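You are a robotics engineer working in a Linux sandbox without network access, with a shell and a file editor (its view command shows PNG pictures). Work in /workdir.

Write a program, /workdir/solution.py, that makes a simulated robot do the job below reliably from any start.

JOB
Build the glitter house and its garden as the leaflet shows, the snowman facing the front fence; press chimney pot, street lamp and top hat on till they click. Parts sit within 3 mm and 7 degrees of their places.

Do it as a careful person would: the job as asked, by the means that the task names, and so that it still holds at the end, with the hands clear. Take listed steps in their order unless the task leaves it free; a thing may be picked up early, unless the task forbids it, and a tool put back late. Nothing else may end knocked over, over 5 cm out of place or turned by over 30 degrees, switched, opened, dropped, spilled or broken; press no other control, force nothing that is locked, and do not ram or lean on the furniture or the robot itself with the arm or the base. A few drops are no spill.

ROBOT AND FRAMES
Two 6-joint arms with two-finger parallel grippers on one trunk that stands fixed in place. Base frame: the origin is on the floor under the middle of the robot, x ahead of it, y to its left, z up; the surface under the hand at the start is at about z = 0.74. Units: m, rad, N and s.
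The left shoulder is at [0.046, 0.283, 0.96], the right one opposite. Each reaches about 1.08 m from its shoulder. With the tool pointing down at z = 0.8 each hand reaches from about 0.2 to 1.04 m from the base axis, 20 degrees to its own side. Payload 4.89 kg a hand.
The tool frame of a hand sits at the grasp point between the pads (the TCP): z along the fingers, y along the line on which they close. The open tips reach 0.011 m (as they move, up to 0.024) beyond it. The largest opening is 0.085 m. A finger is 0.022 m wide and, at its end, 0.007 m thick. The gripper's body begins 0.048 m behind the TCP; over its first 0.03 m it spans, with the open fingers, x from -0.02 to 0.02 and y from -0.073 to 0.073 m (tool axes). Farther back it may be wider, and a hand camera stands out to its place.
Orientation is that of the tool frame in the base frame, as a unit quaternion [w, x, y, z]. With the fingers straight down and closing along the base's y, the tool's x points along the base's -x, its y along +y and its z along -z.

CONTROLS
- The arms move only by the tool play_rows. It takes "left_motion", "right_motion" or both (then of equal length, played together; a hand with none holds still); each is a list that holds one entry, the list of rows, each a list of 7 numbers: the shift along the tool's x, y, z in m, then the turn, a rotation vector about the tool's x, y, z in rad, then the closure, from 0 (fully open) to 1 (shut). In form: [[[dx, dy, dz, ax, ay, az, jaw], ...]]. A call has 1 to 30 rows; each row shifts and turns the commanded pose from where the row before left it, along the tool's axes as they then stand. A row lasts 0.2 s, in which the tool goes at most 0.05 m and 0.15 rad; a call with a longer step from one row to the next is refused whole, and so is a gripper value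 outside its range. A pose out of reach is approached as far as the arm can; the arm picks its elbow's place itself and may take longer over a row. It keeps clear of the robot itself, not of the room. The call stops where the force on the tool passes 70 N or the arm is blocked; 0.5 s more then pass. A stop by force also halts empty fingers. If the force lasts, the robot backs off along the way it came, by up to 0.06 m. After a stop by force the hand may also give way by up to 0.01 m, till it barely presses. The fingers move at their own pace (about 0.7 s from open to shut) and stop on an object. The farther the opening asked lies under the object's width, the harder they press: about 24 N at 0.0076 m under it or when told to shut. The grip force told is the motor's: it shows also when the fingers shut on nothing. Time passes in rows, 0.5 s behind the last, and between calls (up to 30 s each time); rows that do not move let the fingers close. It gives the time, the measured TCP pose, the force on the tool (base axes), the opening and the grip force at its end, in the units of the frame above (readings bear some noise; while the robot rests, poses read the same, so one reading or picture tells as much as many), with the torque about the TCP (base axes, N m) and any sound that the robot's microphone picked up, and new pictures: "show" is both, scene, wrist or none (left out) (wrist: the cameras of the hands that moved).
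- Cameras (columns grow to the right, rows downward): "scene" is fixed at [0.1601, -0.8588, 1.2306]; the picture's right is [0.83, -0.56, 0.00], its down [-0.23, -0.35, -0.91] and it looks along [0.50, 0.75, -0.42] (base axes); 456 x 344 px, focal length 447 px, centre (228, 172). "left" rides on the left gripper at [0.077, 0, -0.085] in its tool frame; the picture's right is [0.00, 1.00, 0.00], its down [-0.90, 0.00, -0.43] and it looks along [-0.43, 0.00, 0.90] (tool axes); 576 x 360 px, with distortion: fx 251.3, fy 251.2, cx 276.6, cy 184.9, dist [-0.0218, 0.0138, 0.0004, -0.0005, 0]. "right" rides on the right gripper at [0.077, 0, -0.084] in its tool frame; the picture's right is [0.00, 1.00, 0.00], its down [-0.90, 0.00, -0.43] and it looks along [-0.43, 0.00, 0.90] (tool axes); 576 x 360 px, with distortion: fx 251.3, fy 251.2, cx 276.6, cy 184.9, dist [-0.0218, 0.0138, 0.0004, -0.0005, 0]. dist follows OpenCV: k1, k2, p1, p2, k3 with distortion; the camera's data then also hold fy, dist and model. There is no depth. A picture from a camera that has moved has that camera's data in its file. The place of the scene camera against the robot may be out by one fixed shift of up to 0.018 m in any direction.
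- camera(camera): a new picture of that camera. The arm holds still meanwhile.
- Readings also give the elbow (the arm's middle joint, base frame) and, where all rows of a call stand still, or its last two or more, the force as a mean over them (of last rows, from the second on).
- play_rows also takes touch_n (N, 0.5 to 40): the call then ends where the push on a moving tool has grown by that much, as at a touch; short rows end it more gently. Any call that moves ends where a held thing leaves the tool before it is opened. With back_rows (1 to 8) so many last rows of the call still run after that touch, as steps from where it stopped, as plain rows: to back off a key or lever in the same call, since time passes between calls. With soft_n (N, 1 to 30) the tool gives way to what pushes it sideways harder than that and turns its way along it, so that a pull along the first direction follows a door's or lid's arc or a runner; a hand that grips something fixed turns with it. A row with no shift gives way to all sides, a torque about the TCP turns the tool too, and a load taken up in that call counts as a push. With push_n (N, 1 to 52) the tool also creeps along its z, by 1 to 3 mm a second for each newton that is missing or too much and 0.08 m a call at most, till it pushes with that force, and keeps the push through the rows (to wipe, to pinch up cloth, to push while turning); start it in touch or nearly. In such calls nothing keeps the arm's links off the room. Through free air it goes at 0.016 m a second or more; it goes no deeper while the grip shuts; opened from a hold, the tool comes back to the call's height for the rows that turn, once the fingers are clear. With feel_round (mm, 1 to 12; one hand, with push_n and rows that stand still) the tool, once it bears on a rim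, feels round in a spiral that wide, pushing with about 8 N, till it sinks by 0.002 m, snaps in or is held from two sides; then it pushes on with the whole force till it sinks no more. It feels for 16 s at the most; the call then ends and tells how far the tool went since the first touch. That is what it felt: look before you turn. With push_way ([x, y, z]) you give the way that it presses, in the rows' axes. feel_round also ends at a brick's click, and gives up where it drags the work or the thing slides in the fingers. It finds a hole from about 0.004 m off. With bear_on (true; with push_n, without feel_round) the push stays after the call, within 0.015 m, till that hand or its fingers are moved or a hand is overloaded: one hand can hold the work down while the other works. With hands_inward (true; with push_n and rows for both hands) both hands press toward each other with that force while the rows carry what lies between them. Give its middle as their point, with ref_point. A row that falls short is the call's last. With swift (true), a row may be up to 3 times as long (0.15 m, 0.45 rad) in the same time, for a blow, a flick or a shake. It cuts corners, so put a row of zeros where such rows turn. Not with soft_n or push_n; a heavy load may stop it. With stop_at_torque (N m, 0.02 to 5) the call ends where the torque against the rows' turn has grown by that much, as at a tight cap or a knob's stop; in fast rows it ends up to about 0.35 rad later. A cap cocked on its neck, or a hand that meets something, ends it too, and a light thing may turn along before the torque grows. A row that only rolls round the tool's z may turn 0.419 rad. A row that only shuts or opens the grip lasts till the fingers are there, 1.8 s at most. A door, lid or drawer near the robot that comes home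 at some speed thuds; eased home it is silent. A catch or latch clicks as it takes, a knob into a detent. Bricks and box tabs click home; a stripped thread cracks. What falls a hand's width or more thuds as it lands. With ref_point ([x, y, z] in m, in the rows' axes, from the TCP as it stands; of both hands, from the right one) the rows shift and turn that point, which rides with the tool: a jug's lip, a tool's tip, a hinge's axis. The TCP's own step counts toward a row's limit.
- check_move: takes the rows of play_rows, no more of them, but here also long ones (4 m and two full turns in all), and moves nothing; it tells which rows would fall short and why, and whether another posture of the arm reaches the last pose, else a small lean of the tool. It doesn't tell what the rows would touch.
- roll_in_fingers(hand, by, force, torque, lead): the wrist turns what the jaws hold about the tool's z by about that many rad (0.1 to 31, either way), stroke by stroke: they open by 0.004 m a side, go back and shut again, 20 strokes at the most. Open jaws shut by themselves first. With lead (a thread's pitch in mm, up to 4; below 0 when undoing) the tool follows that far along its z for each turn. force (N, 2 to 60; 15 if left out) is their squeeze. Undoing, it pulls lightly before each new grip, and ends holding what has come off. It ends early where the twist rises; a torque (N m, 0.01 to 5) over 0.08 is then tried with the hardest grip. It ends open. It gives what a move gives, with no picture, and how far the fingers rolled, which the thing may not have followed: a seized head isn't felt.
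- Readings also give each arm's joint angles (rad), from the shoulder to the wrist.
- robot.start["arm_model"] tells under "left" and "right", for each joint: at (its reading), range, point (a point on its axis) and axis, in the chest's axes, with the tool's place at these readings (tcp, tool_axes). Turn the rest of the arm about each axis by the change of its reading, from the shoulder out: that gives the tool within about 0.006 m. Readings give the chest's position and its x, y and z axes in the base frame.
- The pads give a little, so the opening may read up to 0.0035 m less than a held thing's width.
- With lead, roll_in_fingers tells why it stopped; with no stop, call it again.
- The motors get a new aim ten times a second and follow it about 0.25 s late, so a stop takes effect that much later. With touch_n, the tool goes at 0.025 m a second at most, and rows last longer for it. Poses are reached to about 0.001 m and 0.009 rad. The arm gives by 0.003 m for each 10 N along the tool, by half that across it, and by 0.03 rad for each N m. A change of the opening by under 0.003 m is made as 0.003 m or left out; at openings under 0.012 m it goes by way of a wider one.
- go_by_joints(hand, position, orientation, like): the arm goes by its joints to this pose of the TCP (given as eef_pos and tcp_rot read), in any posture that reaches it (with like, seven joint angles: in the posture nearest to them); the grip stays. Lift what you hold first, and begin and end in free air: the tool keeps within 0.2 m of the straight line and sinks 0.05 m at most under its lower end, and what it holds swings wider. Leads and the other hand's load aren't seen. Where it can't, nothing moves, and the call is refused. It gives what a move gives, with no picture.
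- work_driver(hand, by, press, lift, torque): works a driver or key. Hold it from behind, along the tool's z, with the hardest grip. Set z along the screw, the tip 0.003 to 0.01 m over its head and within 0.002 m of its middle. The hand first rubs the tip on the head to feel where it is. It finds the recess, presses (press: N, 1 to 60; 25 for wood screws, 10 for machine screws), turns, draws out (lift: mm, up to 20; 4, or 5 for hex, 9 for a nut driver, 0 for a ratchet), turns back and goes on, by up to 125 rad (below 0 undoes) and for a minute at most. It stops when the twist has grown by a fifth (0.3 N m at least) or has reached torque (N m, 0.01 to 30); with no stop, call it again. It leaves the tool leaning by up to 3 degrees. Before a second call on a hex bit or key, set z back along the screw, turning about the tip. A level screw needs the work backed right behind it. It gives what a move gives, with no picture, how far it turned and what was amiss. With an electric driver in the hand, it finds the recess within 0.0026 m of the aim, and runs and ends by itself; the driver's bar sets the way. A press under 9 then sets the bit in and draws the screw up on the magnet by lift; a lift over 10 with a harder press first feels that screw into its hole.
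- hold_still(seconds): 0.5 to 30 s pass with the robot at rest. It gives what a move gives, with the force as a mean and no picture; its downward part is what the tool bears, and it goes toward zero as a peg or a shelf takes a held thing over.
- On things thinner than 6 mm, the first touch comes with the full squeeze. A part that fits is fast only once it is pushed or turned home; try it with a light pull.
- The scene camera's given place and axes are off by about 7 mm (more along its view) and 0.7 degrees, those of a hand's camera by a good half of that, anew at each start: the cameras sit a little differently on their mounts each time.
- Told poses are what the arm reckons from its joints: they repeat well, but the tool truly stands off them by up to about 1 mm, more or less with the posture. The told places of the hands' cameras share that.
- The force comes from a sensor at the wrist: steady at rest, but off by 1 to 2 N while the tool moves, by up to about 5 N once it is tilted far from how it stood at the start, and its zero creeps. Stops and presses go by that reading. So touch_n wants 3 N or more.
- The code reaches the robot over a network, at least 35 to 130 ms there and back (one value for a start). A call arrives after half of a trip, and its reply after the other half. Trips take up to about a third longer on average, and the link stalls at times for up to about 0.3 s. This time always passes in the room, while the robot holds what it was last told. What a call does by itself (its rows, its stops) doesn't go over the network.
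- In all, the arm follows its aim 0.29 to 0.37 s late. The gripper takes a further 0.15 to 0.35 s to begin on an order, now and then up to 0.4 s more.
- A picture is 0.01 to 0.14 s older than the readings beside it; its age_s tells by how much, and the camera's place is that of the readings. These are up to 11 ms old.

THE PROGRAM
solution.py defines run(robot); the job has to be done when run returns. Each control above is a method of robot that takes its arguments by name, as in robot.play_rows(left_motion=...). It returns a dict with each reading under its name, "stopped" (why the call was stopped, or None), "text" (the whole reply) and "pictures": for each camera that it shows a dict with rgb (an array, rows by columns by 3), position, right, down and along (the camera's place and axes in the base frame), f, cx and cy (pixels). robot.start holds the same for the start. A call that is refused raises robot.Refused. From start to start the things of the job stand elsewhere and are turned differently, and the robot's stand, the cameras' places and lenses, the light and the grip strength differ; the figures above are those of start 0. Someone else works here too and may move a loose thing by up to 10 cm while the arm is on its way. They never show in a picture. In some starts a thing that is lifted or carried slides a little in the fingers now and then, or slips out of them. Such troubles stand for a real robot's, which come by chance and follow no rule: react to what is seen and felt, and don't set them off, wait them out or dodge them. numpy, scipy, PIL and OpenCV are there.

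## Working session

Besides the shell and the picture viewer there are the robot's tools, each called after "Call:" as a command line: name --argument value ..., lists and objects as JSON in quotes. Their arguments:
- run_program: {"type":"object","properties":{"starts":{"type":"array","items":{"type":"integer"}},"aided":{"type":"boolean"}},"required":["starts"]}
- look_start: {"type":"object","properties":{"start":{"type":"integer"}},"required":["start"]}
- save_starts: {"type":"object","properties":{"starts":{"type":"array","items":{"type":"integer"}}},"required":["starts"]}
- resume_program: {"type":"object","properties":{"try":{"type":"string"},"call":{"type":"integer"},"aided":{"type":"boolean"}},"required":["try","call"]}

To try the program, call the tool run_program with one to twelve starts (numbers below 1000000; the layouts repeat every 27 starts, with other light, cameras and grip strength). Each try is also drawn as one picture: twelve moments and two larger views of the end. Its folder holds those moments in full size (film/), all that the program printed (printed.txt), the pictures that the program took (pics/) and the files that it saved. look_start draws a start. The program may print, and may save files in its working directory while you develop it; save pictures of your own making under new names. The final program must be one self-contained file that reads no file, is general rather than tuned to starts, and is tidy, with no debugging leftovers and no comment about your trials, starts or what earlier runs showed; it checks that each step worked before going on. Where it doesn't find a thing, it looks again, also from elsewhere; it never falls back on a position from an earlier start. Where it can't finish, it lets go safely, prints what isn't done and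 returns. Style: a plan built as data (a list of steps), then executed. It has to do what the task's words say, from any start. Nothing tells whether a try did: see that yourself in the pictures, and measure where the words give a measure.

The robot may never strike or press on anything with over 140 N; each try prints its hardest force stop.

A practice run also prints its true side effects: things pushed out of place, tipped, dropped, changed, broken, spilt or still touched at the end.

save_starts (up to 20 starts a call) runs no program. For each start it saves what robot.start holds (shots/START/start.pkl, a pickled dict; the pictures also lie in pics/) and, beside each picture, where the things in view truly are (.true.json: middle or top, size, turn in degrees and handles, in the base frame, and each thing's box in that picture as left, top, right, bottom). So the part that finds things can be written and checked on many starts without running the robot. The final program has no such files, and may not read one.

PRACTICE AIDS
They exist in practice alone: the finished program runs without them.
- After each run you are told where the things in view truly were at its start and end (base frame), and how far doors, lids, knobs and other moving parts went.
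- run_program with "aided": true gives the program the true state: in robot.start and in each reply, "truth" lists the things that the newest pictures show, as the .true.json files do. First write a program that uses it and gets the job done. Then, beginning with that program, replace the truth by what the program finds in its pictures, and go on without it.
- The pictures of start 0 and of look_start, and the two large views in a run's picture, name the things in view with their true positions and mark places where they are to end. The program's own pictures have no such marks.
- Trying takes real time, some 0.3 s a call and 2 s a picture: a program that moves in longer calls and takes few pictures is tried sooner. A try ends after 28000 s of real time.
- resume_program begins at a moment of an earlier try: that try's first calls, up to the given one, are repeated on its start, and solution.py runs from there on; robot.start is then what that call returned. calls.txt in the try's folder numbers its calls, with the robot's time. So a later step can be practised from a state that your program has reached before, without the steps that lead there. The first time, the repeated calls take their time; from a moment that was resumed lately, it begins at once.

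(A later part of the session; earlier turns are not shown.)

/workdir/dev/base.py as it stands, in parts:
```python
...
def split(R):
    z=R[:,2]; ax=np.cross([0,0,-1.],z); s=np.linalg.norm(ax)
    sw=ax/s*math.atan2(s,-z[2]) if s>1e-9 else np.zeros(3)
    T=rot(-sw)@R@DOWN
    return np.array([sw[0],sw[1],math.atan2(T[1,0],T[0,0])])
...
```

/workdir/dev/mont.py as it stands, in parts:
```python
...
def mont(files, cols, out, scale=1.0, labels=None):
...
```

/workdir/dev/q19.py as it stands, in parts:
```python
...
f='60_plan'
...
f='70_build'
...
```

Call:
run_program --starts '[74,75,76,77,78,79,80,81,82,83,84,85]'

```text
start 74: the program ran to its end; ended at 1588 s after 677 calls; force stops 0; side effects: none; picture: runs/051_start74/film.png
truly, at the start (base frame, m): side wall middle [0.686, 0.355, 0.778], turned -90.0 degrees; side wall middle [0.616, 0.355, 0.778], turned -90.0 degrees; back gable middle [0.686, 0.262, 0.798], turned -90.0 degrees; door gable middle [0.616, 0.262, 0.798], turned -90.0 degrees; garden gate middle [0.546, 0.262, 0.772], turned -90.0 degrees; picket fence middle [0.546, 0.355, 0.769], turned -90.0 degrees; picket fence middle [0.546, 0.44, 0.769], turned -90.0 degrees; picket fence middle [0.616, 0.44, 0.769], turned -90.0 degrees; picket fence middle [0.686, 0.44, 0.769], turned -90.0 degrees; small glitter tree middle [0.484, -0.102, 0.777], turned 96.0 degrees; small glitter tree middle [0.504, -0.31, 0.777], turned 18.0 degrees; tall glitter tree middle [0.494, -0.244, 0.783], turned -15.0 degrees; battery tea light middle [0.551, -0.142, 0.769], turned -90.0 degrees; glitter roof middle [0.658, -0.172, 0.788], turned -90.0 degrees; snowman middle [0.551, -0.21, 0.778], turned -90.0 degrees; chimney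 pot middle [0.724, -0.372, 0.748], turned 77.0 degrees
truly, at the end (base frame, m): side wall middle [0.651, 0.057, 0.782], turned -180.0 degrees; back gable middle [0.681, 0.092, 0.802], turned -90.0 degrees; door gable middle [0.62, 0.092, 0.802], turned -90.0 degrees; garden gate middle [0.547, 0.091, 0.776], turned -90.0 degrees; picket fence middle [0.547, -0.021, 0.773], turned 90.0 degrees; picket fence middle [0.547, 0.146, 0.773], turned 90.0 degrees; picket fence middle [0.547, 0.037, 0.773], turned 90.0 degrees; picket fence middle [0.583, -0.066, 0.773], turned -180.0 degrees; small glitter tree middle [0.606, 0.157, 0.781], turned 39.0 degrees; small glitter tree middle [0.675, -0.048, 0.781], turned 62.0 degrees; tall glitter tree middle [0.675, 0.012, 0.787], turned 74.0 degrees; glitter roof middle [0.651, 0.092, 0.842], turned -90.0 degrees; snowman middle [0.607, -0.014, 0.782], turned -90.0 degrees; chimney pot middle [0.651, 0.092, 0.882], turned -90.0 degrees; street lamp middle [0.583, 0.047, 0.799], turned 178.0 degrees; top hat middle [0.607, -0.014, 0.813], turned 148.0 degrees
The house and its garden are built.

start 75: the program ran to its end; ended at 1609 s after 692 calls; force stops 0; side effects: none; picture: runs/051_start75/film.png
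truly, at the start (base frame, m): side wall middle [0.636, 0.305, 0.778], turned -90.0 degrees; side wall middle [0.566, 0.305, 0.778], turned -90.0 degrees; back gable middle [0.636, 0.212, 0.798], turned -90.0 degrees; door gable middle [0.566, 0.212, 0.798], turned -90.0 degrees; garden gate middle [0.496, 0.212, 0.772], turned -90.0 degrees; picket fence middle [0.496, 0.305, 0.769], turned -90.0 degrees; picket fence middle [0.496, 0.39, 0.769], turned -90.0 degrees; picket fence middle [0.566, 0.39, 0.769], turned -90.0 degrees; picket fence middle [0.636, 0.39, 0.769], turned -90.0 degrees; small glitter tree middle [0.623, -0.409, 0.777], turned 25.0 degrees; small glitter tree middle [0.43, -0.264, 0.777], turned -18.0 degrees; tall glitter tree middle [0.548, -0.401, 0.783], turned 8.0 degrees; battery tea light middle [0.479, -0.166, 0.769], turned 73.0 degrees; glitter roof middle [0.608, -0.222, 0.788], turned -90.0 degrees; snowman middle [0.501, -0.26, 0.778], turned -90.0 degrees; chimney pot middle [0.432, -0.365, 0.757], turned -30.0 degrees
truly, at the end (base frame, m): side wall middle [0.6, 0.005, 0.782], turned 180.0 degrees; back gable middle [0.63, 0.04, 0.802], turned -90.0 degrees; door gable middle [0.57, 0.04, 0.802], turned -90.0 degrees; garden gate middle [0.496, 0.04, 0.776], turned 90.0 degrees; picket fence middle [0.496, -0.073, 0.773], turned -90.0 degrees; picket fence middle [0.496, 0.094, 0.773], turned -90.0 degrees; picket fence middle [0.496, -0.014, 0.773], turned 90.0 degrees; picket fence middle [0.532, -0.117, 0.773], turned 0.0 degrees; small glitter tree middle [0.624, -0.1, 0.781], turned 74.0 degrees; small glitter tree middle [0.556, 0.106, 0.781], turned -17.0 degrees; tall glitter tree middle [0.624, -0.04, 0.787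], turned 105.0 degrees; glitter roof middle [0.599, 0.04, 0.842], turned 90.0 degrees; snowman middle [0.556, -0.066, 0.782], turned -91.0 degrees; chimney pot middle [0.599, 0.04, 0.882], turned -25.0 degrees; street lamp middle [0.532, -0.004, 0.799], turned 170.0 degrees; top hat middle [0.556, -0.066, 0.813], turned -99.0 degrees
gate: the part left the left hand
The house and its garden are built.

start 76: the program ran to its end; ended at 1585 s after 701 calls; force stops 0; side effects: none; picture: runs/051_start76/film.png
truly, at the start (base frame, m): side wall middle [0.636, 0.205, 0.778], turned -90.0 degrees; side wall middle [0.566, 0.205, 0.778], turned -90.0 degrees; back gable middle [0.636, 0.112, 0.798], turned -90.0 degrees; door gable middle [0.566, 0.112, 0.798], turned -90.0 degrees; garden gate middle [0.496, 0.112, 0.772], turned -90.0 degrees; picket fence middle [0.496, 0.205, 0.769], turned -90.0 degrees; picket fence middle [0.496, 0.29, 0.769], turned -90.0 degrees; picket fence middle [0.566, 0.29, 0.769], turned -90.0 degrees; picket fence middle [0.636, 0.29, 0.769], turned -90.0 degrees; small glitter tree middle [0.504, -0.506, 0.762], turned 4.0 degrees; small glitter tree middle [0.446, -0.517, 0.777], turned 67.0 degrees; tall glitter tree middle [0.527, -0.528, 0.783], turned 24.0 degrees; battery tea light middle [0.485, -0.279, 0.769], turned 158.0 degrees; glitter roof middle [0.608, -0.322, 0.788], turned -90.0 degrees; snowman middle [0.501, -0.36, 0.778], turned -90.0 degrees; chimney pot middle [0.46, -0.373, 0.757], turned 117.0 degrees
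truly, at the end (base frame, m): side wall middle [0.602, -0.026, 0.782], turned 180.0 degrees; side wall middle [0.602, -0.095, 0.782], turned 0.0 degrees; back gable middle [0.632, -0.06, 0.802], turned -90.0 degrees; door gable middle [0.572, -0.06, 0.802], turned -90.0 degrees; garden gate middle [0.498, -0.06, 0.776], turned 90.0 degrees; picket fence middle [0.498, -0.173, 0.773], turned -90.0 degrees; picket fence middle [0.498, -0.114, 0.773], turned 90.0 degrees; picket fence middle [0.498, -0.006, 0.773], turned 90.0 degrees; picket fence middle [0.533, -0.217, 0.773], turned -180.0 degrees; small glitter tree middle [0.558, 0.005, 0.781], turned -2.0 degrees; small glitter tree middle [0.626, -0.2, 0.781], turned 119.0 degrees; tall glitter tree middle [0.626, -0.141, 0.787], turned 160.0 degrees; glitter roof middle [0.602, -0.06, 0.842], turned -90.0 degrees; snowman middle [0.558, -0.166, 0.782], turned -91.0 degrees; chimney pot middle [0.602, -0.06, 0.882], turned 107.0 degrees; street lamp middle [0.534, -0.104, 0.799], turned 169.0 degrees
The house and its garden are built.

start 77: the program ran to its end; ended at 1666 s after 750 calls; force stops 0; side effects: none; picture: runs/051_start77/film.png
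truly, at the start (base frame, m): side wall middle [0.736, 0.205, 0.778], turned -90.0 degrees; side wall middle [0.666, 0.205, 0.778], turned -90.0 degrees; back gable middle [0.736, 0.112, 0.798], turned -90.0 degrees; door gable middle [0.666, 0.112, 0.798], turned -90.0 degrees; garden gate middle [0.596, 0.112, 0.772], turned -90.0 degrees; picket fence middle [0.596, 0.205, 0.769], turned -90.0 degrees; picket fence middle [0.596, 0.29, 0.769], turned -90.0 degrees; picket fence middle [0.666, 0.29, 0.769], turned -90.0 degrees; picket fence middle [0.736, 0.29, 0.769], turned -90.0 degrees; small glitter tree middle [0.555, -0.539, 0.768], turned -137.0 degrees; small glitter tree middle [0.539, -0.469, 0.777], turned -120.0 degrees; tall glitter tree middle [0.736, -0.43, 0.783], turned -90.0 degrees; battery tea light middle [0.619, -0.301, 0.769], turned -130.0 degrees; glitter roof middle [0.724, -0.329, 0.788], turned 1.0 degrees; snowman middle [0.594, -0.394, 0.778], turned 52.0 degrees; chimney pot middle [0.551, -0.361, 0.757], turned 144.0 degrees
truly, at the end (base frame, m): side wall middle [0.699, -0.094, 0.782], turned -180.0 degrees; back gable middle [0.729, -0.06, 0.802], turned -90.0 degrees; door gable middle [0.669, -0.06, 0.802], turned -90.0 degrees; garden gate middle [0.595, -0.06, 0.776], turned -89.0 degrees; picket fence middle [0.595, -0.173, 0.773], turned -90.0 degrees; picket fence middle [0.595, -0.114, 0.773], turned 90.0 degrees; picket fence middle [0.595, -0.006, 0.773], turned 90.0 degrees; picket fence middle [0.631, -0.217, 0.773], turned 180.0 degrees; small glitter tree middle [0.655, 0.006, 0.781], turned 166.0 degrees; small glitter tree middle [0.724, -0.2, 0.781], turned -70.0 degrees; tall glitter tree middle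 [0.724, -0.14, 0.787], turned -1.0 degrees; glitter roof middle [0.699, -0.06, 0.842], turned 90.0 degrees; snowman middle [0.656, -0.166, 0.782], turned -90.0 degrees; chimney pot middle [0.699, -0.06, 0.882], turned 151.0 degrees; street lamp middle [0.631, -0.104, 0.799], turned -179.0 degrees; top hat middle [0.656, -0.166, 0.813], turned 54.0 degrees
gate: the part left the left hand
The house and its garden are built.

start 78: the program ran to its end; ended at 1551 s after 667 calls; force stops 0; side effects: none; picture: runs/051_start78/film.png
truly, at the start (base frame, m): side wall middle [0.686, 0.355, 0.778], turned -90.0 degrees; side wall middle [0.616, 0.355, 0.778], turned -90.0 degrees; back gable middle [0.686, 0.262, 0.798], turned -90.0 degrees; door gable middle [0.616, 0.262, 0.798], turned -90.0 degrees; garden gate middle [0.546, 0.262, 0.772], turned -90.0 degrees; picket fence middle [0.546, 0.355, 0.769], turned -90.0 degrees; picket fence middle [0.546, 0.44, 0.769], turned -90.0 degrees; picket fence middle [0.616, 0.44, 0.769], turned -90.0 degrees; picket fence middle [0.686, 0.44, 0.769], turned -90.0 degrees; small glitter tree middle [0.616, -0.28, 0.777], turned -90.0 degrees; small glitter tree middle [0.595, -0.343, 0.777], turned -179.0 degrees; tall glitter tree middle [0.686, -0.28, 0.783], turned -90.0 degrees; battery tea light middle [0.566, -0.158, 0.769], turned 106.0 degrees; glitter roof middle [0.658, -0.172, 0.788], turned -90.0 degrees; snowman middle [0.551, -0.21, 0.778], turned -90.0 degrees; chimney pot middle [0.5, -0.265, 0.757], turned 116.0 degrees
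truly, at the end (base frame, m): side wall middle [0.65, 0.054, 0.782], turned -180.0 degrees; back gable middle [0.68, 0.089, 0.802], turned -90.0 degrees; door gable middle [0.62, 0.089, 0.802], turned -90.0 degrees; garden gate middle [0.546, 0.089, 0.776], turned 90.0 degrees; picket fence middle [0.546, -0.024, 0.773], turned -90.0 degrees; picket fence middle [0.546, 0.143, 0.773], turned 90.0 degrees; picket fence middle [0.547, 0.035, 0.773], turned 90.0 degrees; picket fence middle [0.583, -0.068, 0.773], turned -180.0 degrees; small glitter tree middle [0.607, 0.155, 0.781], turned -152.0 degrees; small glitter tree middle [0.675, -0.051, 0.781], turned -131.0 degrees; tall glitter tree middle [0.675, 0.009, 0.787], turned 3.0 degrees; glitter roof middle [0.651, 0.089, 0.842], turned 90.0 degrees; snowman middle [0.607, -0.017, 0.782], turned -90.0 degrees; chimney pot middle [0.651, 0.089, 0.882], turned 162.0 degrees; street lamp middle [0.582, 0.045, 0.799], turned 154.0 degrees; top hat middle [0.607, -0.017, 0.813], turned 51.0 degrees
The house and its garden are built.

start 79: the program ran to its end; ended at 1621 s after 670 calls; force stops 0; side effects: none; picture: runs/051_start79/film.png
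truly, at the start (base frame, m): side wall middle [0.686, 0.355, 0.778], turned -90.0 degrees; side wall middle [0.616, 0.355, 0.778], turned -90.0 degrees; back gable middle [0.686, 0.262, 0.798], turned -90.0 degrees; door gable middle [0.616, 0.262, 0.798], turned -90.0 degrees; garden gate middle [0.546, 0.262, 0.772], turned -90.0 degrees; picket fence middle [0.546, 0.355, 0.769], turned -90.0 degrees; picket fence middle [0.546, 0.44, 0.769], turned -90.0 degrees; picket fence middle [0.616, 0.44, 0.769], turned -90.0 degrees; picket fence middle [0.686, 0.44, 0.769], turned -90.0 degrees; small glitter tree middle [0.482, -0.357, 0.777], turned -179.0 degrees; small glitter tree middle [0.638, -0.369, 0.777], turned 120.0 degrees; tall glitter tree middle [0.686, -0.28, 0.783], turned -90.0 degrees; battery tea light middle [0.551, -0.142, 0.769], turned -90.0 degrees; glitter roof middle [0.658, -0.172, 0.788], turned -90.0 degrees; snowman middle [0.555, -0.228, 0.778], turned -1.0 degrees; chimney pot middle [0.649, -0.322, 0.757], turned -173.0 degrees
truly, at the end (base frame, m): side wall middle [0.651, 0.055, 0.782], turned -180.0 degrees; back gable middle [0.681, 0.09, 0.802], turned -90.0 degrees; door gable middle [0.621, 0.09, 0.802], turned -90.0 degrees; garden gate middle [0.547, 0.09, 0.776], turned 90.0 degrees; picket fence middle [0.547, 0.144, 0.773], turned -90.0 degrees; picket fence middle [0.547, 0.036, 0.773], turned 90.0 degrees; picket fence middle [0.547, -0.023, 0.773], turned 90.0 degrees; picket fence middle [0.583, -0.067, 0.773], turned -180.0 degrees; small glitter tree middle [0.675, -0.05, 0.781], turned -134.0 degrees; small glitter tree middle [0.607, 0.156, 0.781], turned 58.0 degrees; tall glitter tree middle [0.675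, 0.01, 0.787], turned 2.0 degrees; glitter roof middle [0.651, 0.09, 0.842], turned -90.0 degrees; snowman middle [0.607, -0.016, 0.782], turned -90.0 degrees; chimney pot middle [0.651, 0.09, 0.882], turned -82.0 degrees; street lamp middle [0.583, 0.046, 0.799], turned -180.0 degrees; top hat middle [0.607, -0.016, 0.813], turned -157.0 degrees
The house and its garden are built.

start 80: the program ran to its end; ended at 1589 s after 710 calls; force stops 0; side effects: none; picture: runs/051_start80/film.png
truly, at the start (base frame, m): side wall middle [0.636, 0.255, 0.778], turned -90.0 degrees; side wall middle [0.566, 0.255, 0.778], turned -90.0 degrees; back gable middle [0.636, 0.162, 0.798], turned -90.0 degrees; door gable middle [0.566, 0.162, 0.798], turned -90.0 degrees; garden gate middle [0.496, 0.162, 0.772], turned -90.0 degrees; picket fence middle [0.496, 0.255, 0.769], turned -90.0 degrees; picket fence middle [0.496, 0.34, 0.769], turned -90.0 degrees; picket fence middle [0.566, 0.34, 0.769], turned -90.0 degrees; picket fence middle [0.636, 0.34, 0.769], turned -90.0 degrees; small glitter tree middle [0.621, -0.431, 0.777], turned -45.0 degrees; small glitter tree middle [0.499, -0.38, 0.777], turned -90.0 degrees; tall glitter tree middle [0.431, -0.474, 0.783], turned -51.0 degrees; battery tea light middle [0.524, -0.254, 0.769], turned 165.0 degrees; glitter roof middle [0.608, -0.272, 0.788], turned -90.0 degrees; snowman middle [0.499, -0.331, 0.778], turned 134.0 degrees; chimney pot middle [0.452, -0.34, 0.757], turned 25.0 degrees
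truly, at the end (base frame, m): side wall middle [0.6, -0.045, 0.782], turned 180.0 degrees; back gable middle [0.63, -0.01, 0.802], turned -90.0 degrees; door gable middle [0.57, -0.01, 0.802], turned -90.0 degrees; garden gate middle [0.496, -0.01, 0.776], turned -90.0 degrees; picket fence middle [0.496, -0.123, 0.773], turned -90.0 degrees; picket fence middle [0.496, 0.044, 0.773], turned -90.0 degrees; picket fence middle [0.496, -0.064, 0.773], turned 90.0 degrees; picket fence middle [0.532, -0.167, 0.773], turned 180.0 degrees; small glitter tree middle [0.624, -0.15, 0.781], turned -1.0 degrees; small glitter tree middle [0.556, 0.056, 0.781], turned 156.0 degrees; tall glitter tree middle [0.624, -0.09, 0.787], turned 45.0 degrees; glitter roof middle [0.6, -0.01, 0.842], turned 90.0 degrees; snowman middle [0.556, -0.116, 0.782], turned -91.0 degrees; chimney pot middle [0.6, -0.01, 0.882], turned 40.0 degrees; street lamp middle [0.532, -0.054, 0.799], turned -165.0 degrees; top hat middle [0.556, -0.116, 0.813], turned 48.0 degrees
The house and its garden are built.

start 81: the program ran to its end; ended at 2064 s after 857 calls; force stops 0; side effects: none; picture: runs/051_start81/film.png
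truly, at the start (base frame, m): side wall middle [0.736, 0.205, 0.778], turned -90.0 degrees; side wall middle [0.666, 0.205, 0.778], turned -90.0 degrees; back gable middle [0.736, 0.112, 0.798], turned -90.0 degrees; door gable middle [0.666, 0.112, 0.798], turned -90.0 degrees; garden gate middle [0.596, 0.112, 0.772], turned -90.0 degrees; picket fence middle [0.596, 0.205, 0.769], turned -90.0 degrees; picket fence middle [0.596, 0.29, 0.769], turned -90.0 degrees; picket fence middle [0.666, 0.29, 0.769], turned -90.0 degrees; picket fence middle [0.736, 0.29, 0.769], turned -90.0 degrees; small glitter tree middle [0.534, -0.44, 0.777], turned -29.0 degrees; small glitter tree middle [0.733, -0.536, 0.768], turned -26.0 degrees; tall glitter tree middle [0.792, -0.415, 0.767], turned -75.0 degrees; battery tea light middle [0.604, -0.28, 0.769], turned 149.0 degrees; glitter roof middle [0.708, -0.322, 0.788], turned -90.0 degrees; snowman middle [0.601, -0.36, 0.778], turned -90.0 degrees; chimney pot middle [0.773, -0.374, 0.748], turned 173.0 degrees
truly, at the end (base frame, m): side wall middle [0.7, -0.094, 0.782], turned 180.0 degrees; back gable middle [0.73, -0.06, 0.802], turned -90.0 degrees; door gable middle [0.67, -0.06, 0.802], turned -90.0 degrees; garden gate middle [0.596, -0.06, 0.776], turned 90.0 degrees; picket fence middle [0.596, -0.114, 0.773], turned 90.0 degrees; picket fence middle [0.596, -0.006, 0.773], turned 90.0 degrees; picket fence middle [0.596, -0.173, 0.773], turned 90.0 degrees; picket fence middle [0.632, -0.217, 0.773], turned -180.0 degrees; small glitter tree middle [0.656, 0.006, 0.781], turned -90.0 degrees; small glitter tree middle [0.724, -0.2, 0.781], turned 81.0 degrees; tall glitter tree middle [0.724, -0.14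, 0.787], turned 59.0 degrees; glitter roof middle [0.701, -0.06, 0.842], turned 90.0 degrees; snowman middle [0.656, -0.166, 0.782], turned -90.0 degrees; chimney pot middle [0.701, -0.06, 0.882], turned 173.0 degrees; street lamp middle [0.632, -0.104, 0.799], turned 166.0 degrees; top hat middle [0.656, -0.166, 0.813], turned -111.0 degrees
chimney pot: the fingers met something on their way down
right fence: the part left the left hand
middle fence: the part left the left hand
side fence: the part left the left hand
The house and its garden are built.

start 82: the program ran to its end; ended at 1573 s after 684 calls; force stops 0; side effects: none; picture: runs/051_start82/film.png
truly, at the start (base frame, m): side wall middle [0.636, 0.355, 0.778], turned -90.0 degrees; side wall middle [0.566, 0.355, 0.778], turned -90.0 degrees; back gable middle [0.636, 0.262, 0.798], turned -90.0 degrees; door gable middle [0.566, 0.262, 0.798], turned -90.0 degrees; garden gate middle [0.496, 0.262, 0.772], turned -90.0 degrees; picket fence middle [0.496, 0.355, 0.769], turned -90.0 degrees; picket fence middle [0.496, 0.44, 0.769], turned -90.0 degrees; picket fence middle [0.566, 0.44, 0.769], turned -90.0 degrees; picket fence middle [0.636, 0.44, 0.769], turned -90.0 degrees; small glitter tree middle [0.433, -0.303, 0.777], turned -97.0 degrees; small glitter tree middle [0.459, -0.459, 0.754], turned -147.0 degrees; tall glitter tree middle [0.632, -0.333, 0.783], turned -142.0 degrees; battery tea light middle [0.474, -0.154, 0.769], turned -100.0 degrees; glitter roof middle [0.608, -0.172, 0.788], turned -90.0 degrees; snowman middle [0.501, -0.21, 0.778], turned -90.0 degrees; chimney pot middle [0.441, -0.262, 0.757], turned -30.0 degrees
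truly, at the end (base frame, m): side wall middle [0.602, 0.056, 0.782], turned 180.0 degrees; back gable middle [0.632, 0.09, 0.802], turned -90.0 degrees; door gable middle [0.572, 0.09, 0.802], turned -90.0 degrees; picket fence middle [0.497, -0.023, 0.773], turned -90.0 degrees; picket fence middle [0.498, 0.037, 0.773], turned 90.0 degrees; picket fence middle [0.533, -0.067, 0.773], turned 180.0 degrees; small glitter tree middle [0.625, -0.05, 0.781], turned -58.0 degrees; small glitter tree middle [0.558, 0.156, 0.781], turned -95.0 degrees; tall glitter tree middle [0.626, 0.01, 0.787], turned -50.0 degrees; glitter roof middle [0.602, 0.09, 0.842], turned 90.0 degrees; snowman middle [0.558, -0.015, 0.782], turned -89.0 degrees; chimney pot middle [0.602, 0.09, 0.882], turned -89.0 degrees; street lamp middle [0.534, 0.046, 0.799], turned -167.0 degrees; top hat middle [0.558, -0.015, 0.813], turned 58.0 degrees; half-made scrapbook page middle [0.54, -0.645, 0.74], its own corners [[0.456, -0.58, 0.74], [0.474, -0.729, 0.74], [0.623, -0.711, 0.74], [0.605, -0.562, 0.74]], 100% lying open; flat card middle [0.703, -0.59, 0.8], turned 180.0 degrees
The house and its garden are built.

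start 83: the program ran to its end; ended at 1486 s after 635 calls; force stops 0; side effects: none; picture: runs/051_start83/film.png
truly, at the start (base frame, m): side wall middle [0.736, 0.405, 0.778], turned -90.0 degrees; side wall middle [0.666, 0.405, 0.778], turned -90.0 degrees; back gable middle [0.736, 0.312, 0.798], turned -90.0 degrees; door gable middle [0.666, 0.312, 0.798], turned -90.0 degrees; garden gate middle [0.596, 0.312, 0.772], turned -90.0 degrees; picket fence middle [0.596, 0.405, 0.769], turned -90.0 degrees; picket fence middle [0.596, 0.49, 0.769], turned -90.0 degrees; picket fence middle [0.666, 0.49, 0.769], turned -90.0 degrees; picket fence middle [0.736, 0.49, 0.769], turned -90.0 degrees; small glitter tree middle [0.666, -0.23, 0.777], turned -90.0 degrees; small glitter tree middle [0.552, -0.277, 0.777], turned -95.0 degrees; tall glitter tree middle [0.736, -0.23, 0.783], turned -90.0 degrees; battery tea light middle [0.575, -0.066, 0.769], turned -179.0 degrees; glitter roof middle [0.708, -0.122, 0.788], turned -90.0 degrees; snowman middle [0.601, -0.16, 0.778], turned -90.0 degrees; chimney pot middle [0.549, -0.162, 0.757], turned -26.0 degrees
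truly, at the end (base frame, m): side wall middle [0.7, 0.105, 0.782], turned -180.0 degrees; side wall middle [0.7, 0.174, 0.782], turned 0.0 degrees; back gable middle [0.73, 0.139, 0.802], turned -90.0 degrees; door gable middle [0.67, 0.14, 0.802], turned -90.0 degrees; garden gate middle [0.596, 0.139, 0.776], turned -90.0 degrees; picket fence middle [0.596, 0.027, 0.773], turned 90.0 degrees; picket fence middle [0.596, 0.193, 0.773], turned 90.0 degrees; picket fence middle [0.596, 0.085, 0.773], turned 90.0 degrees; picket fence middle [0.632, -0.017, 0.773], turned 0.0 degrees; small glitter tree middle [0.656, 0.205, 0.781], turned -152.0 degrees; small glitter tree middle [0.724, 0.0, 0.781], turned -51.0 degrees; tall glitter tree middle [0.724, 0.06, 0.787], turned 3.0 degrees; glitter roof middle [0.7, 0.14, 0.842], turned -90.0 degrees; snowman middle [0.657, 0.033, 0.782], turned -90.0 degrees; chimney pot middle [0.7, 0.14, 0.882], turned 14.0 degrees; street lamp middle [0.632, 0.095, 0.799], turned 154.0 degrees
The house and its garden are built.

start 84: the program ran to its end; ended at 1592 s after 688 calls; force stops 0; side effects: none; picture: runs/051_start84/film.png
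truly, at the start (base frame, m): side wall middle [0.686, 0.255, 0.778], turned -90.0 degrees; side wall middle [0.616, 0.255, 0.778], turned -90.0 degrees; back gable middle [0.686, 0.162, 0.798], turned -90.0 degrees; door gable middle [0.616, 0.162, 0.798], turned -90.0 degrees; garden gate middle [0.546, 0.162, 0.772], turned -90.0 degrees; picket fence middle [0.546, 0.255, 0.769], turned -90.0 degrees; picket fence middle [0.546, 0.34, 0.769], turned -90.0 degrees; picket fence middle [0.616, 0.34, 0.769], turned -90.0 degrees; picket fence middle [0.686, 0.34, 0.769], turned -90.0 degrees; small glitter tree middle [0.488, -0.363, 0.777], turned -31.0 degrees; small glitter tree middle [0.482, -0.262, 0.777], turned -134.0 degrees; tall glitter tree middle [0.706, -0.431, 0.783], turned 59.0 degrees; battery tea light middle [0.557, -0.222, 0.769], turned -123.0 degrees; glitter roof middle [0.658, -0.272, 0.788], turned -90.0 degrees; snowman middle [0.551, -0.31, 0.778], turned -90.0 degrees; chimney pot middle [0.628, -0.519, 0.748], turned 3.0 degrees
truly, at the end (base frame, m): side wall middle [0.651, -0.045, 0.782], turned 0.0 degrees; back gable middle [0.681, -0.01, 0.802], turned -90.0 degrees; door gable middle [0.621, -0.01, 0.802], turned -90.0 degrees; garden gate middle [0.547, -0.01, 0.776], turned 90.0 degrees; picket fence middle [0.547, -0.123, 0.773], turned 90.0 degrees; picket fence middle [0.547, -0.064, 0.773], turned 90.0 degrees; picket fence middle [0.547, 0.044, 0.773], turned 90.0 degrees; picket fence middle [0.583, -0.167, 0.773], turned 180.0 degrees; small glitter tree middle [0.675, -0.151, 0.781], turned 16.0 degrees; small glitter tree middle [0.607, 0.056, 0.781], turned 164.0 degrees; tall glitter tree middle [0.675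, -0.091, 0.787], turned 149.0 degrees; glitter roof middle [0.651, -0.01, 0.842], turned -90.0 degrees; snowman middle [0.607, -0.116, 0.782], turned -92.0 degrees; chimney pot middle [0.651, -0.01, 0.882], turned 107.0 degrees; street lamp middle [0.583, -0.054, 0.799], turned -170.0 degrees; top hat middle [0.607, -0.116, 0.813], turned -170.0 degrees
The house and its garden are built.

start 85: the program ran to its end; ended at 1666 s after 731 calls; force stops 0; side effects: none; picture: runs/051_start85/film.png
truly, at the start (base frame, m): side wall middle [0.736, 0.255, 0.778], turned -90.0 degrees; side wall middle [0.666, 0.255, 0.778], turned -90.0 degrees; back gable middle [0.736, 0.162, 0.798], turned -90.0 degrees; door gable middle [0.666, 0.162, 0.798], turned -90.0 degrees; garden gate middle [0.596, 0.162, 0.772], turned -90.0 degrees; picket fence middle [0.596, 0.255, 0.769], turned -90.0 degrees; picket fence middle [0.596, 0.34, 0.769], turned -90.0 degrees; picket fence middle [0.666, 0.34, 0.769], turned -90.0 degrees; picket fence middle [0.736, 0.34, 0.769], turned -90.0 degrees; small glitter tree middle [0.666, -0.38, 0.777], turned -90.0 degrees; small glitter tree middle [0.581, -0.489, 0.768], turned 86.0 degrees; tall glitter tree middle [0.73, -0.486, 0.774], turned 38.0 degrees; battery tea light middle [0.582, -0.245, 0.769], turned 141.0 degrees; glitter roof middle [0.702, -0.266, 0.788], turned -73.0 degrees; snowman middle [0.601, -0.31, 0.778], turned -90.0 degrees; chimney pot middle [0.534, -0.175, 0.757], turned 29.0 degrees
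truly, at the end (base frame, m): side wall middle [0.701, -0.045, 0.782], turned 180.0 degrees; back gable middle [0.731, -0.011, 0.802], turned -90.0 degrees; door gable middle [0.671, -0.011, 0.802], turned -90.0 degrees; garden gate middle [0.597, -0.011, 0.776], turned -90.0 degrees; picket fence middle [0.597, -0.124, 0.773], turned -90.0 degrees; picket fence middle [0.597, 0.044, 0.773], turned 90.0 degrees; picket fence middle [0.597, -0.065, 0.773], turned -90.0 degrees; picket fence middle [0.633, -0.168, 0.773], turned 0.0 degrees; small glitter tree middle [0.725, -0.151, 0.781], turned -50.0 degrees; small glitter tree middle [0.658, 0.055, 0.781], turned 66.0 degrees; tall glitter tree middle [0.725, -0.091, 0.787], turned -170.0 degrees; glitter roof middle [0.701, -0.011, 0.842], turned 90.0 degrees; snowman middle [0.657, -0.117, 0.782], turned -90.0 degrees; chimney pot middle [0.701, -0.011, 0.882], turned 23.0 degrees; street lamp middle [0.633, -0.055, 0.799], turned -154.0 degrees; top hat middle [0.657, -0.117, 0.813], turned 113.0 degrees
The house and its garden are built.
```

```bash
cd /workdir; ls runs/051_start82 runs/051_start82/film; ls runs/051_start82/pics | tail -8; cat dev/mont.py | head -30
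```

```text
runs/051_start82:
calls.txt
film
film.png
pics
printed.txt
solution.py

runs/051_start82/film:
00_0s.png
01_50s.png
02_98s.png
03_188s.png
04_269s.png
05_382s.png
06_536s.png
07_741s.png
08_1022s.png
09_1193s.png
10_1398s.png
11_1573s.png
732_right.json
732_right.png
734_right.json
734_right.png
736_right.json
736_right.png
739_right.json
739_right.png
import sys, cv2, numpy as np
def mont(files, cols, out, scale=1.0, labels=None):
    ims=[cv2.imread(f) if isinstance(f,str) else f for f in files]
    h=max(i.shape[0] for i in ims); w=max(i.shape[1] for i in ims)
    rows=(len(ims)+cols-1)//cols
    M=np.zeros((rows*h,cols*w,3),np.uint8)
    for k,i in enumerate(ims):
        i=i.copy()
        if labels: cv2.putText(i,str(labels[k]),(4,16),cv2.FONT_HERSHEY_SIMPLEX,0.55,(0,255,255),2)
        M[(k//cols)*h:(k//cols)*h+i.shape[0],(k%cols)*w:(k%cols)*w+i.shape[1]]=i
    if scale!=1: M=cv2.resize(M,None,fx=scale,fy=scale,interpolation=cv2.INTER_CUBIC if scale>1 else cv2.INTER_AREA)
    cv2.imwrite(out,M)
```

View /workdir/runs/051_start82/film.png

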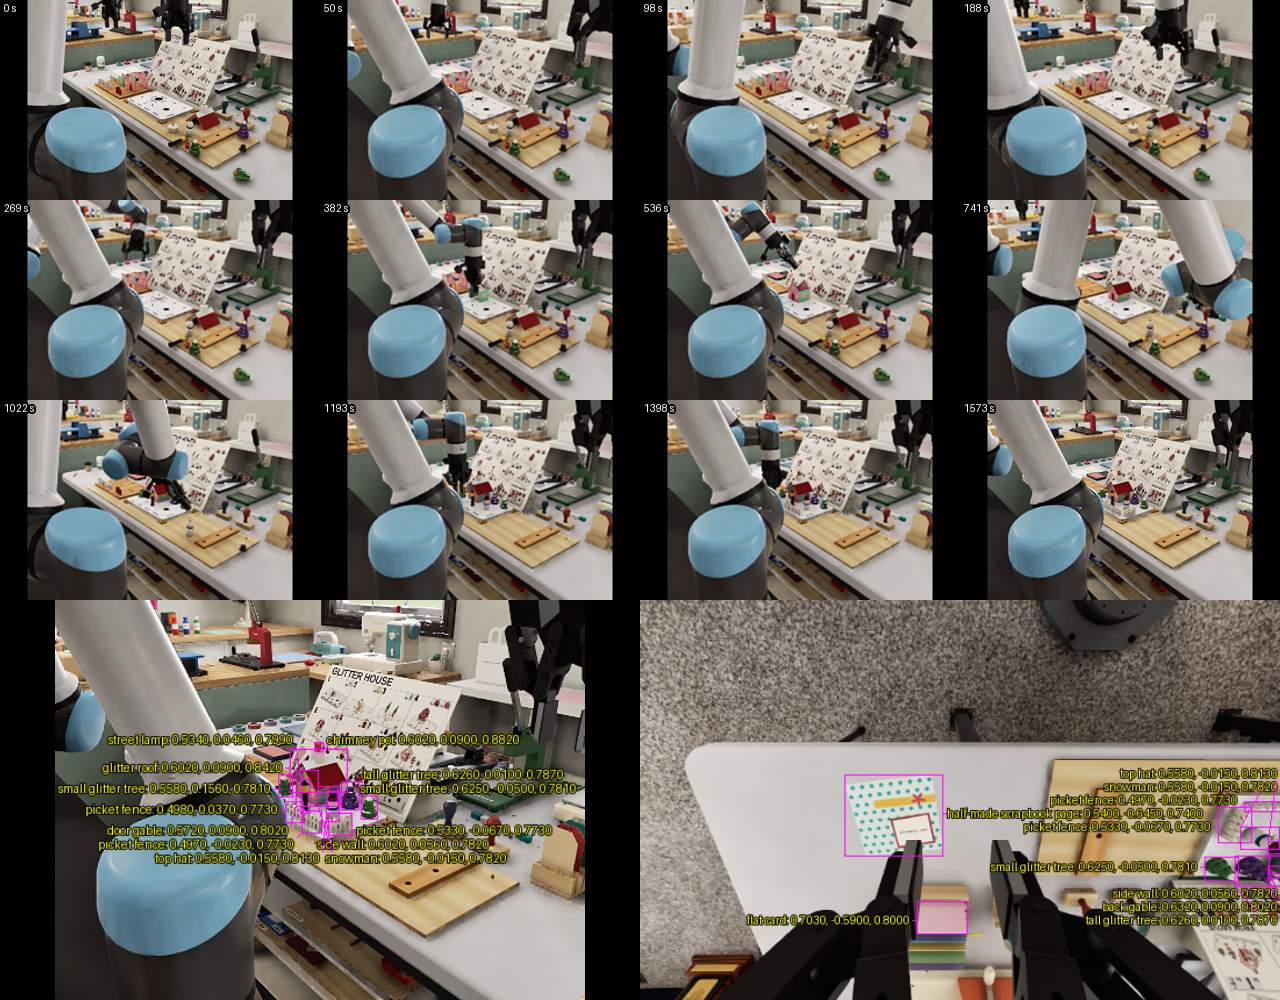

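```bash
cd /workdir/dev; cat > fin.py <<'E'
import sys,glob,cv2
from mont import mont
run=sys.argv[1]; idx=int(sys.argv[2]) if len(sys.argv)>2 else -3
ds=sorted(glob.glob(f'/workdir/runs/{run}_start*'),key=lambda d:int(d.split('start')[1]))
ims=[];lab=[]
for d in ds:
    fs=sorted(glob.glob(d+'/pics/*_right.png'),key=lambda f:int(f.split('/')[-1].split('_')[0]))
    im=cv2.imread(fs[idx]); ims.append(im[40:300,120:440]); lab.append(d.split('start')[1])
mont(ims,4,'/workdir/v/a.png',1.25,lab)
E
./py fin.py 051 -2
```

```text
(no output)
```

View /workdir/v/a.png

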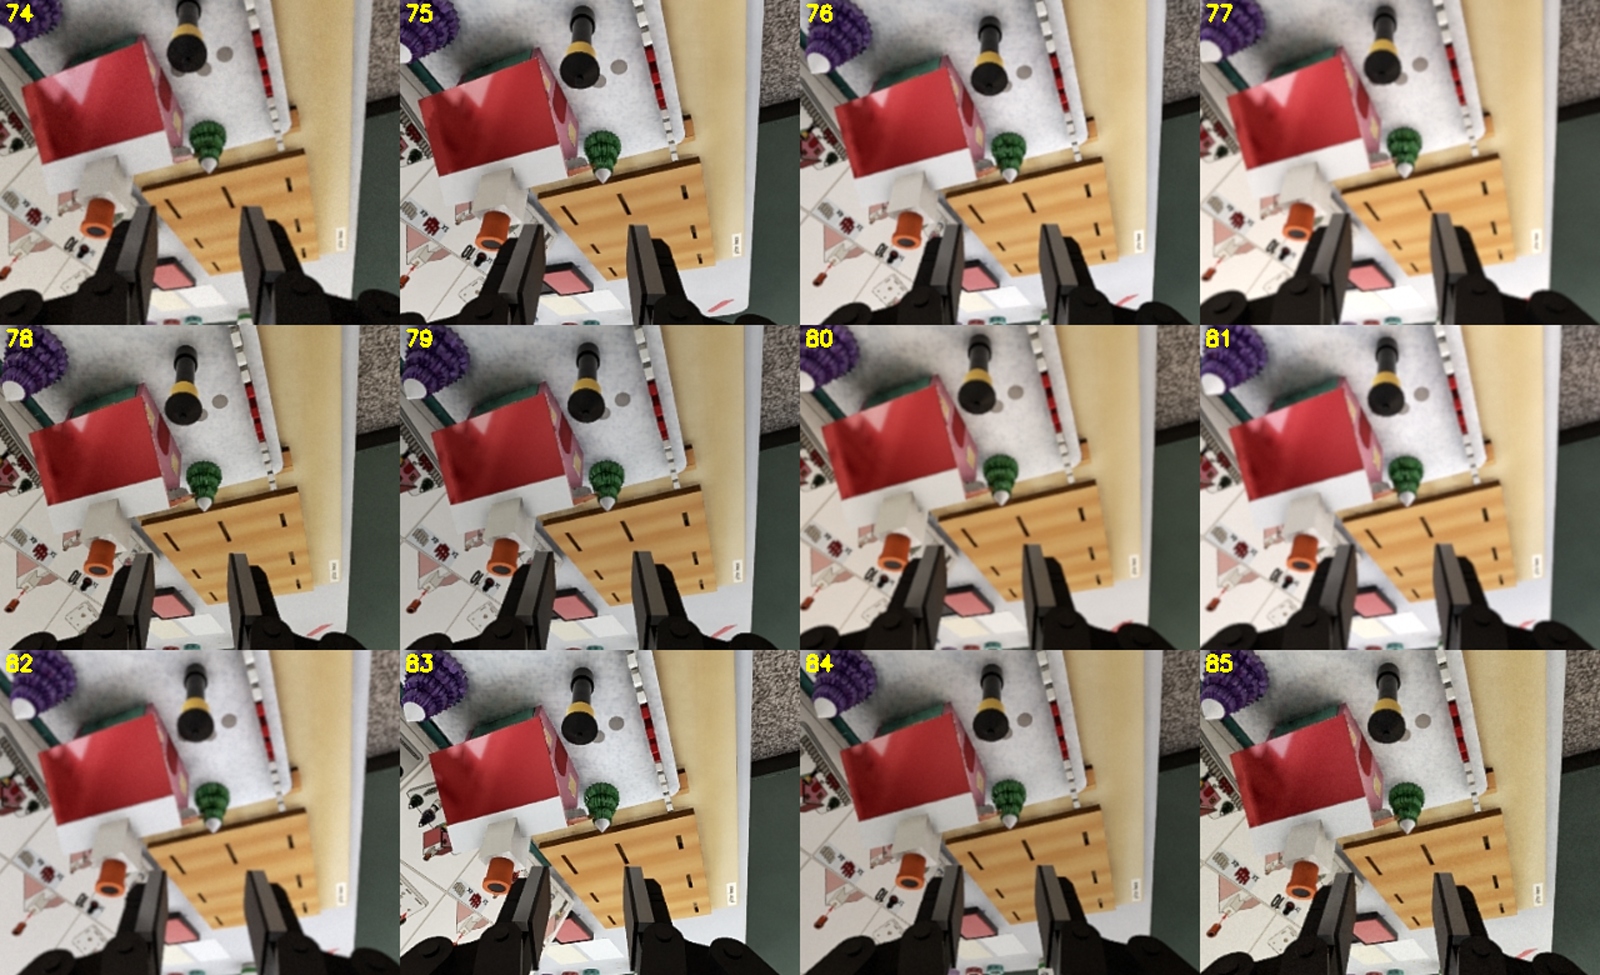

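```bash
cd /workdir/dev; sed -i 's/im\[40:300,120:440\]/im[0:260,60:480]/; s/1.25,lab/0.95,lab/' fin.py; ./py fin.py 051 -3
```

```text
(no output)
```

View /workdir/v/a.png

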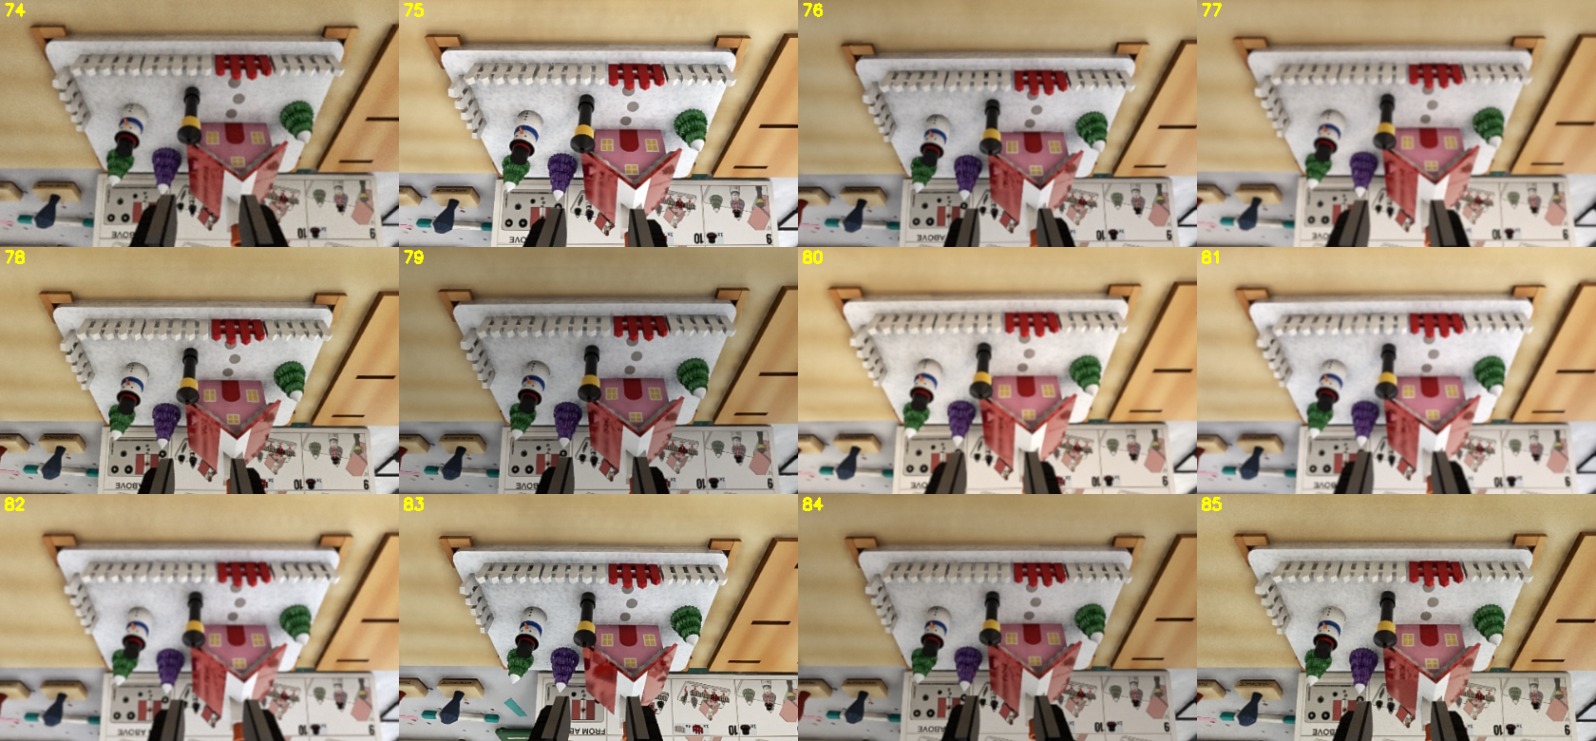

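```bash
cd /workdir; head -5 runs/051_start76/calls.txt | cut -c1-220; for d in runs/051_start*; do echo -n "$(basename $d) snap=$(grep -ci 'snap\|click' $d/calls.txt) thud=$(grep -ci thud $d/calls.txt) push8=$(grep -c 'push_n' $d/calls.txt) "; cmp -s $d/solution.py solution.py && echo same || echo DIFF; done; grep -n -i "trial\|start [0-9]\|run 0\|debug\|TODO\|truth" solution.py; grep -n "print(" solution.py
```

```text
1 1.6 s play_rows
2 4.7 s play_rows
3 5.6 s play_rows
4 8.3 s play_rows
5 12.0 s play_rows
051_start74 snap=0 thud=0 push8=0 same
051_start75 snap=0 thud=0 push8=0 same
051_start76 snap=0 thud=0 push8=0 same
051_start77 snap=0 thud=0 push8=0 same
051_start78 snap=0 thud=0 push8=0 same
051_start79 snap=0 thud=0 push8=0 same
051_start80 snap=0 thud=0 push8=0 same
051_start81 snap=0 thud=0 push8=0 same
051_start82 snap=0 thud=0 push8=0 same
051_start83 snap=0 thud=0 push8=0 same
051_start84 snap=0 thud=0 push8=0 same
051_start85 snap=0 thud=0 push8=0 same
2051:                print(f"{step.name}: {trouble}")
2296:        print(f"Stopped: {trouble}")
2300:    print("Not done: " + ", ".join(missing) if missing else "The house and its garden are built.")
```

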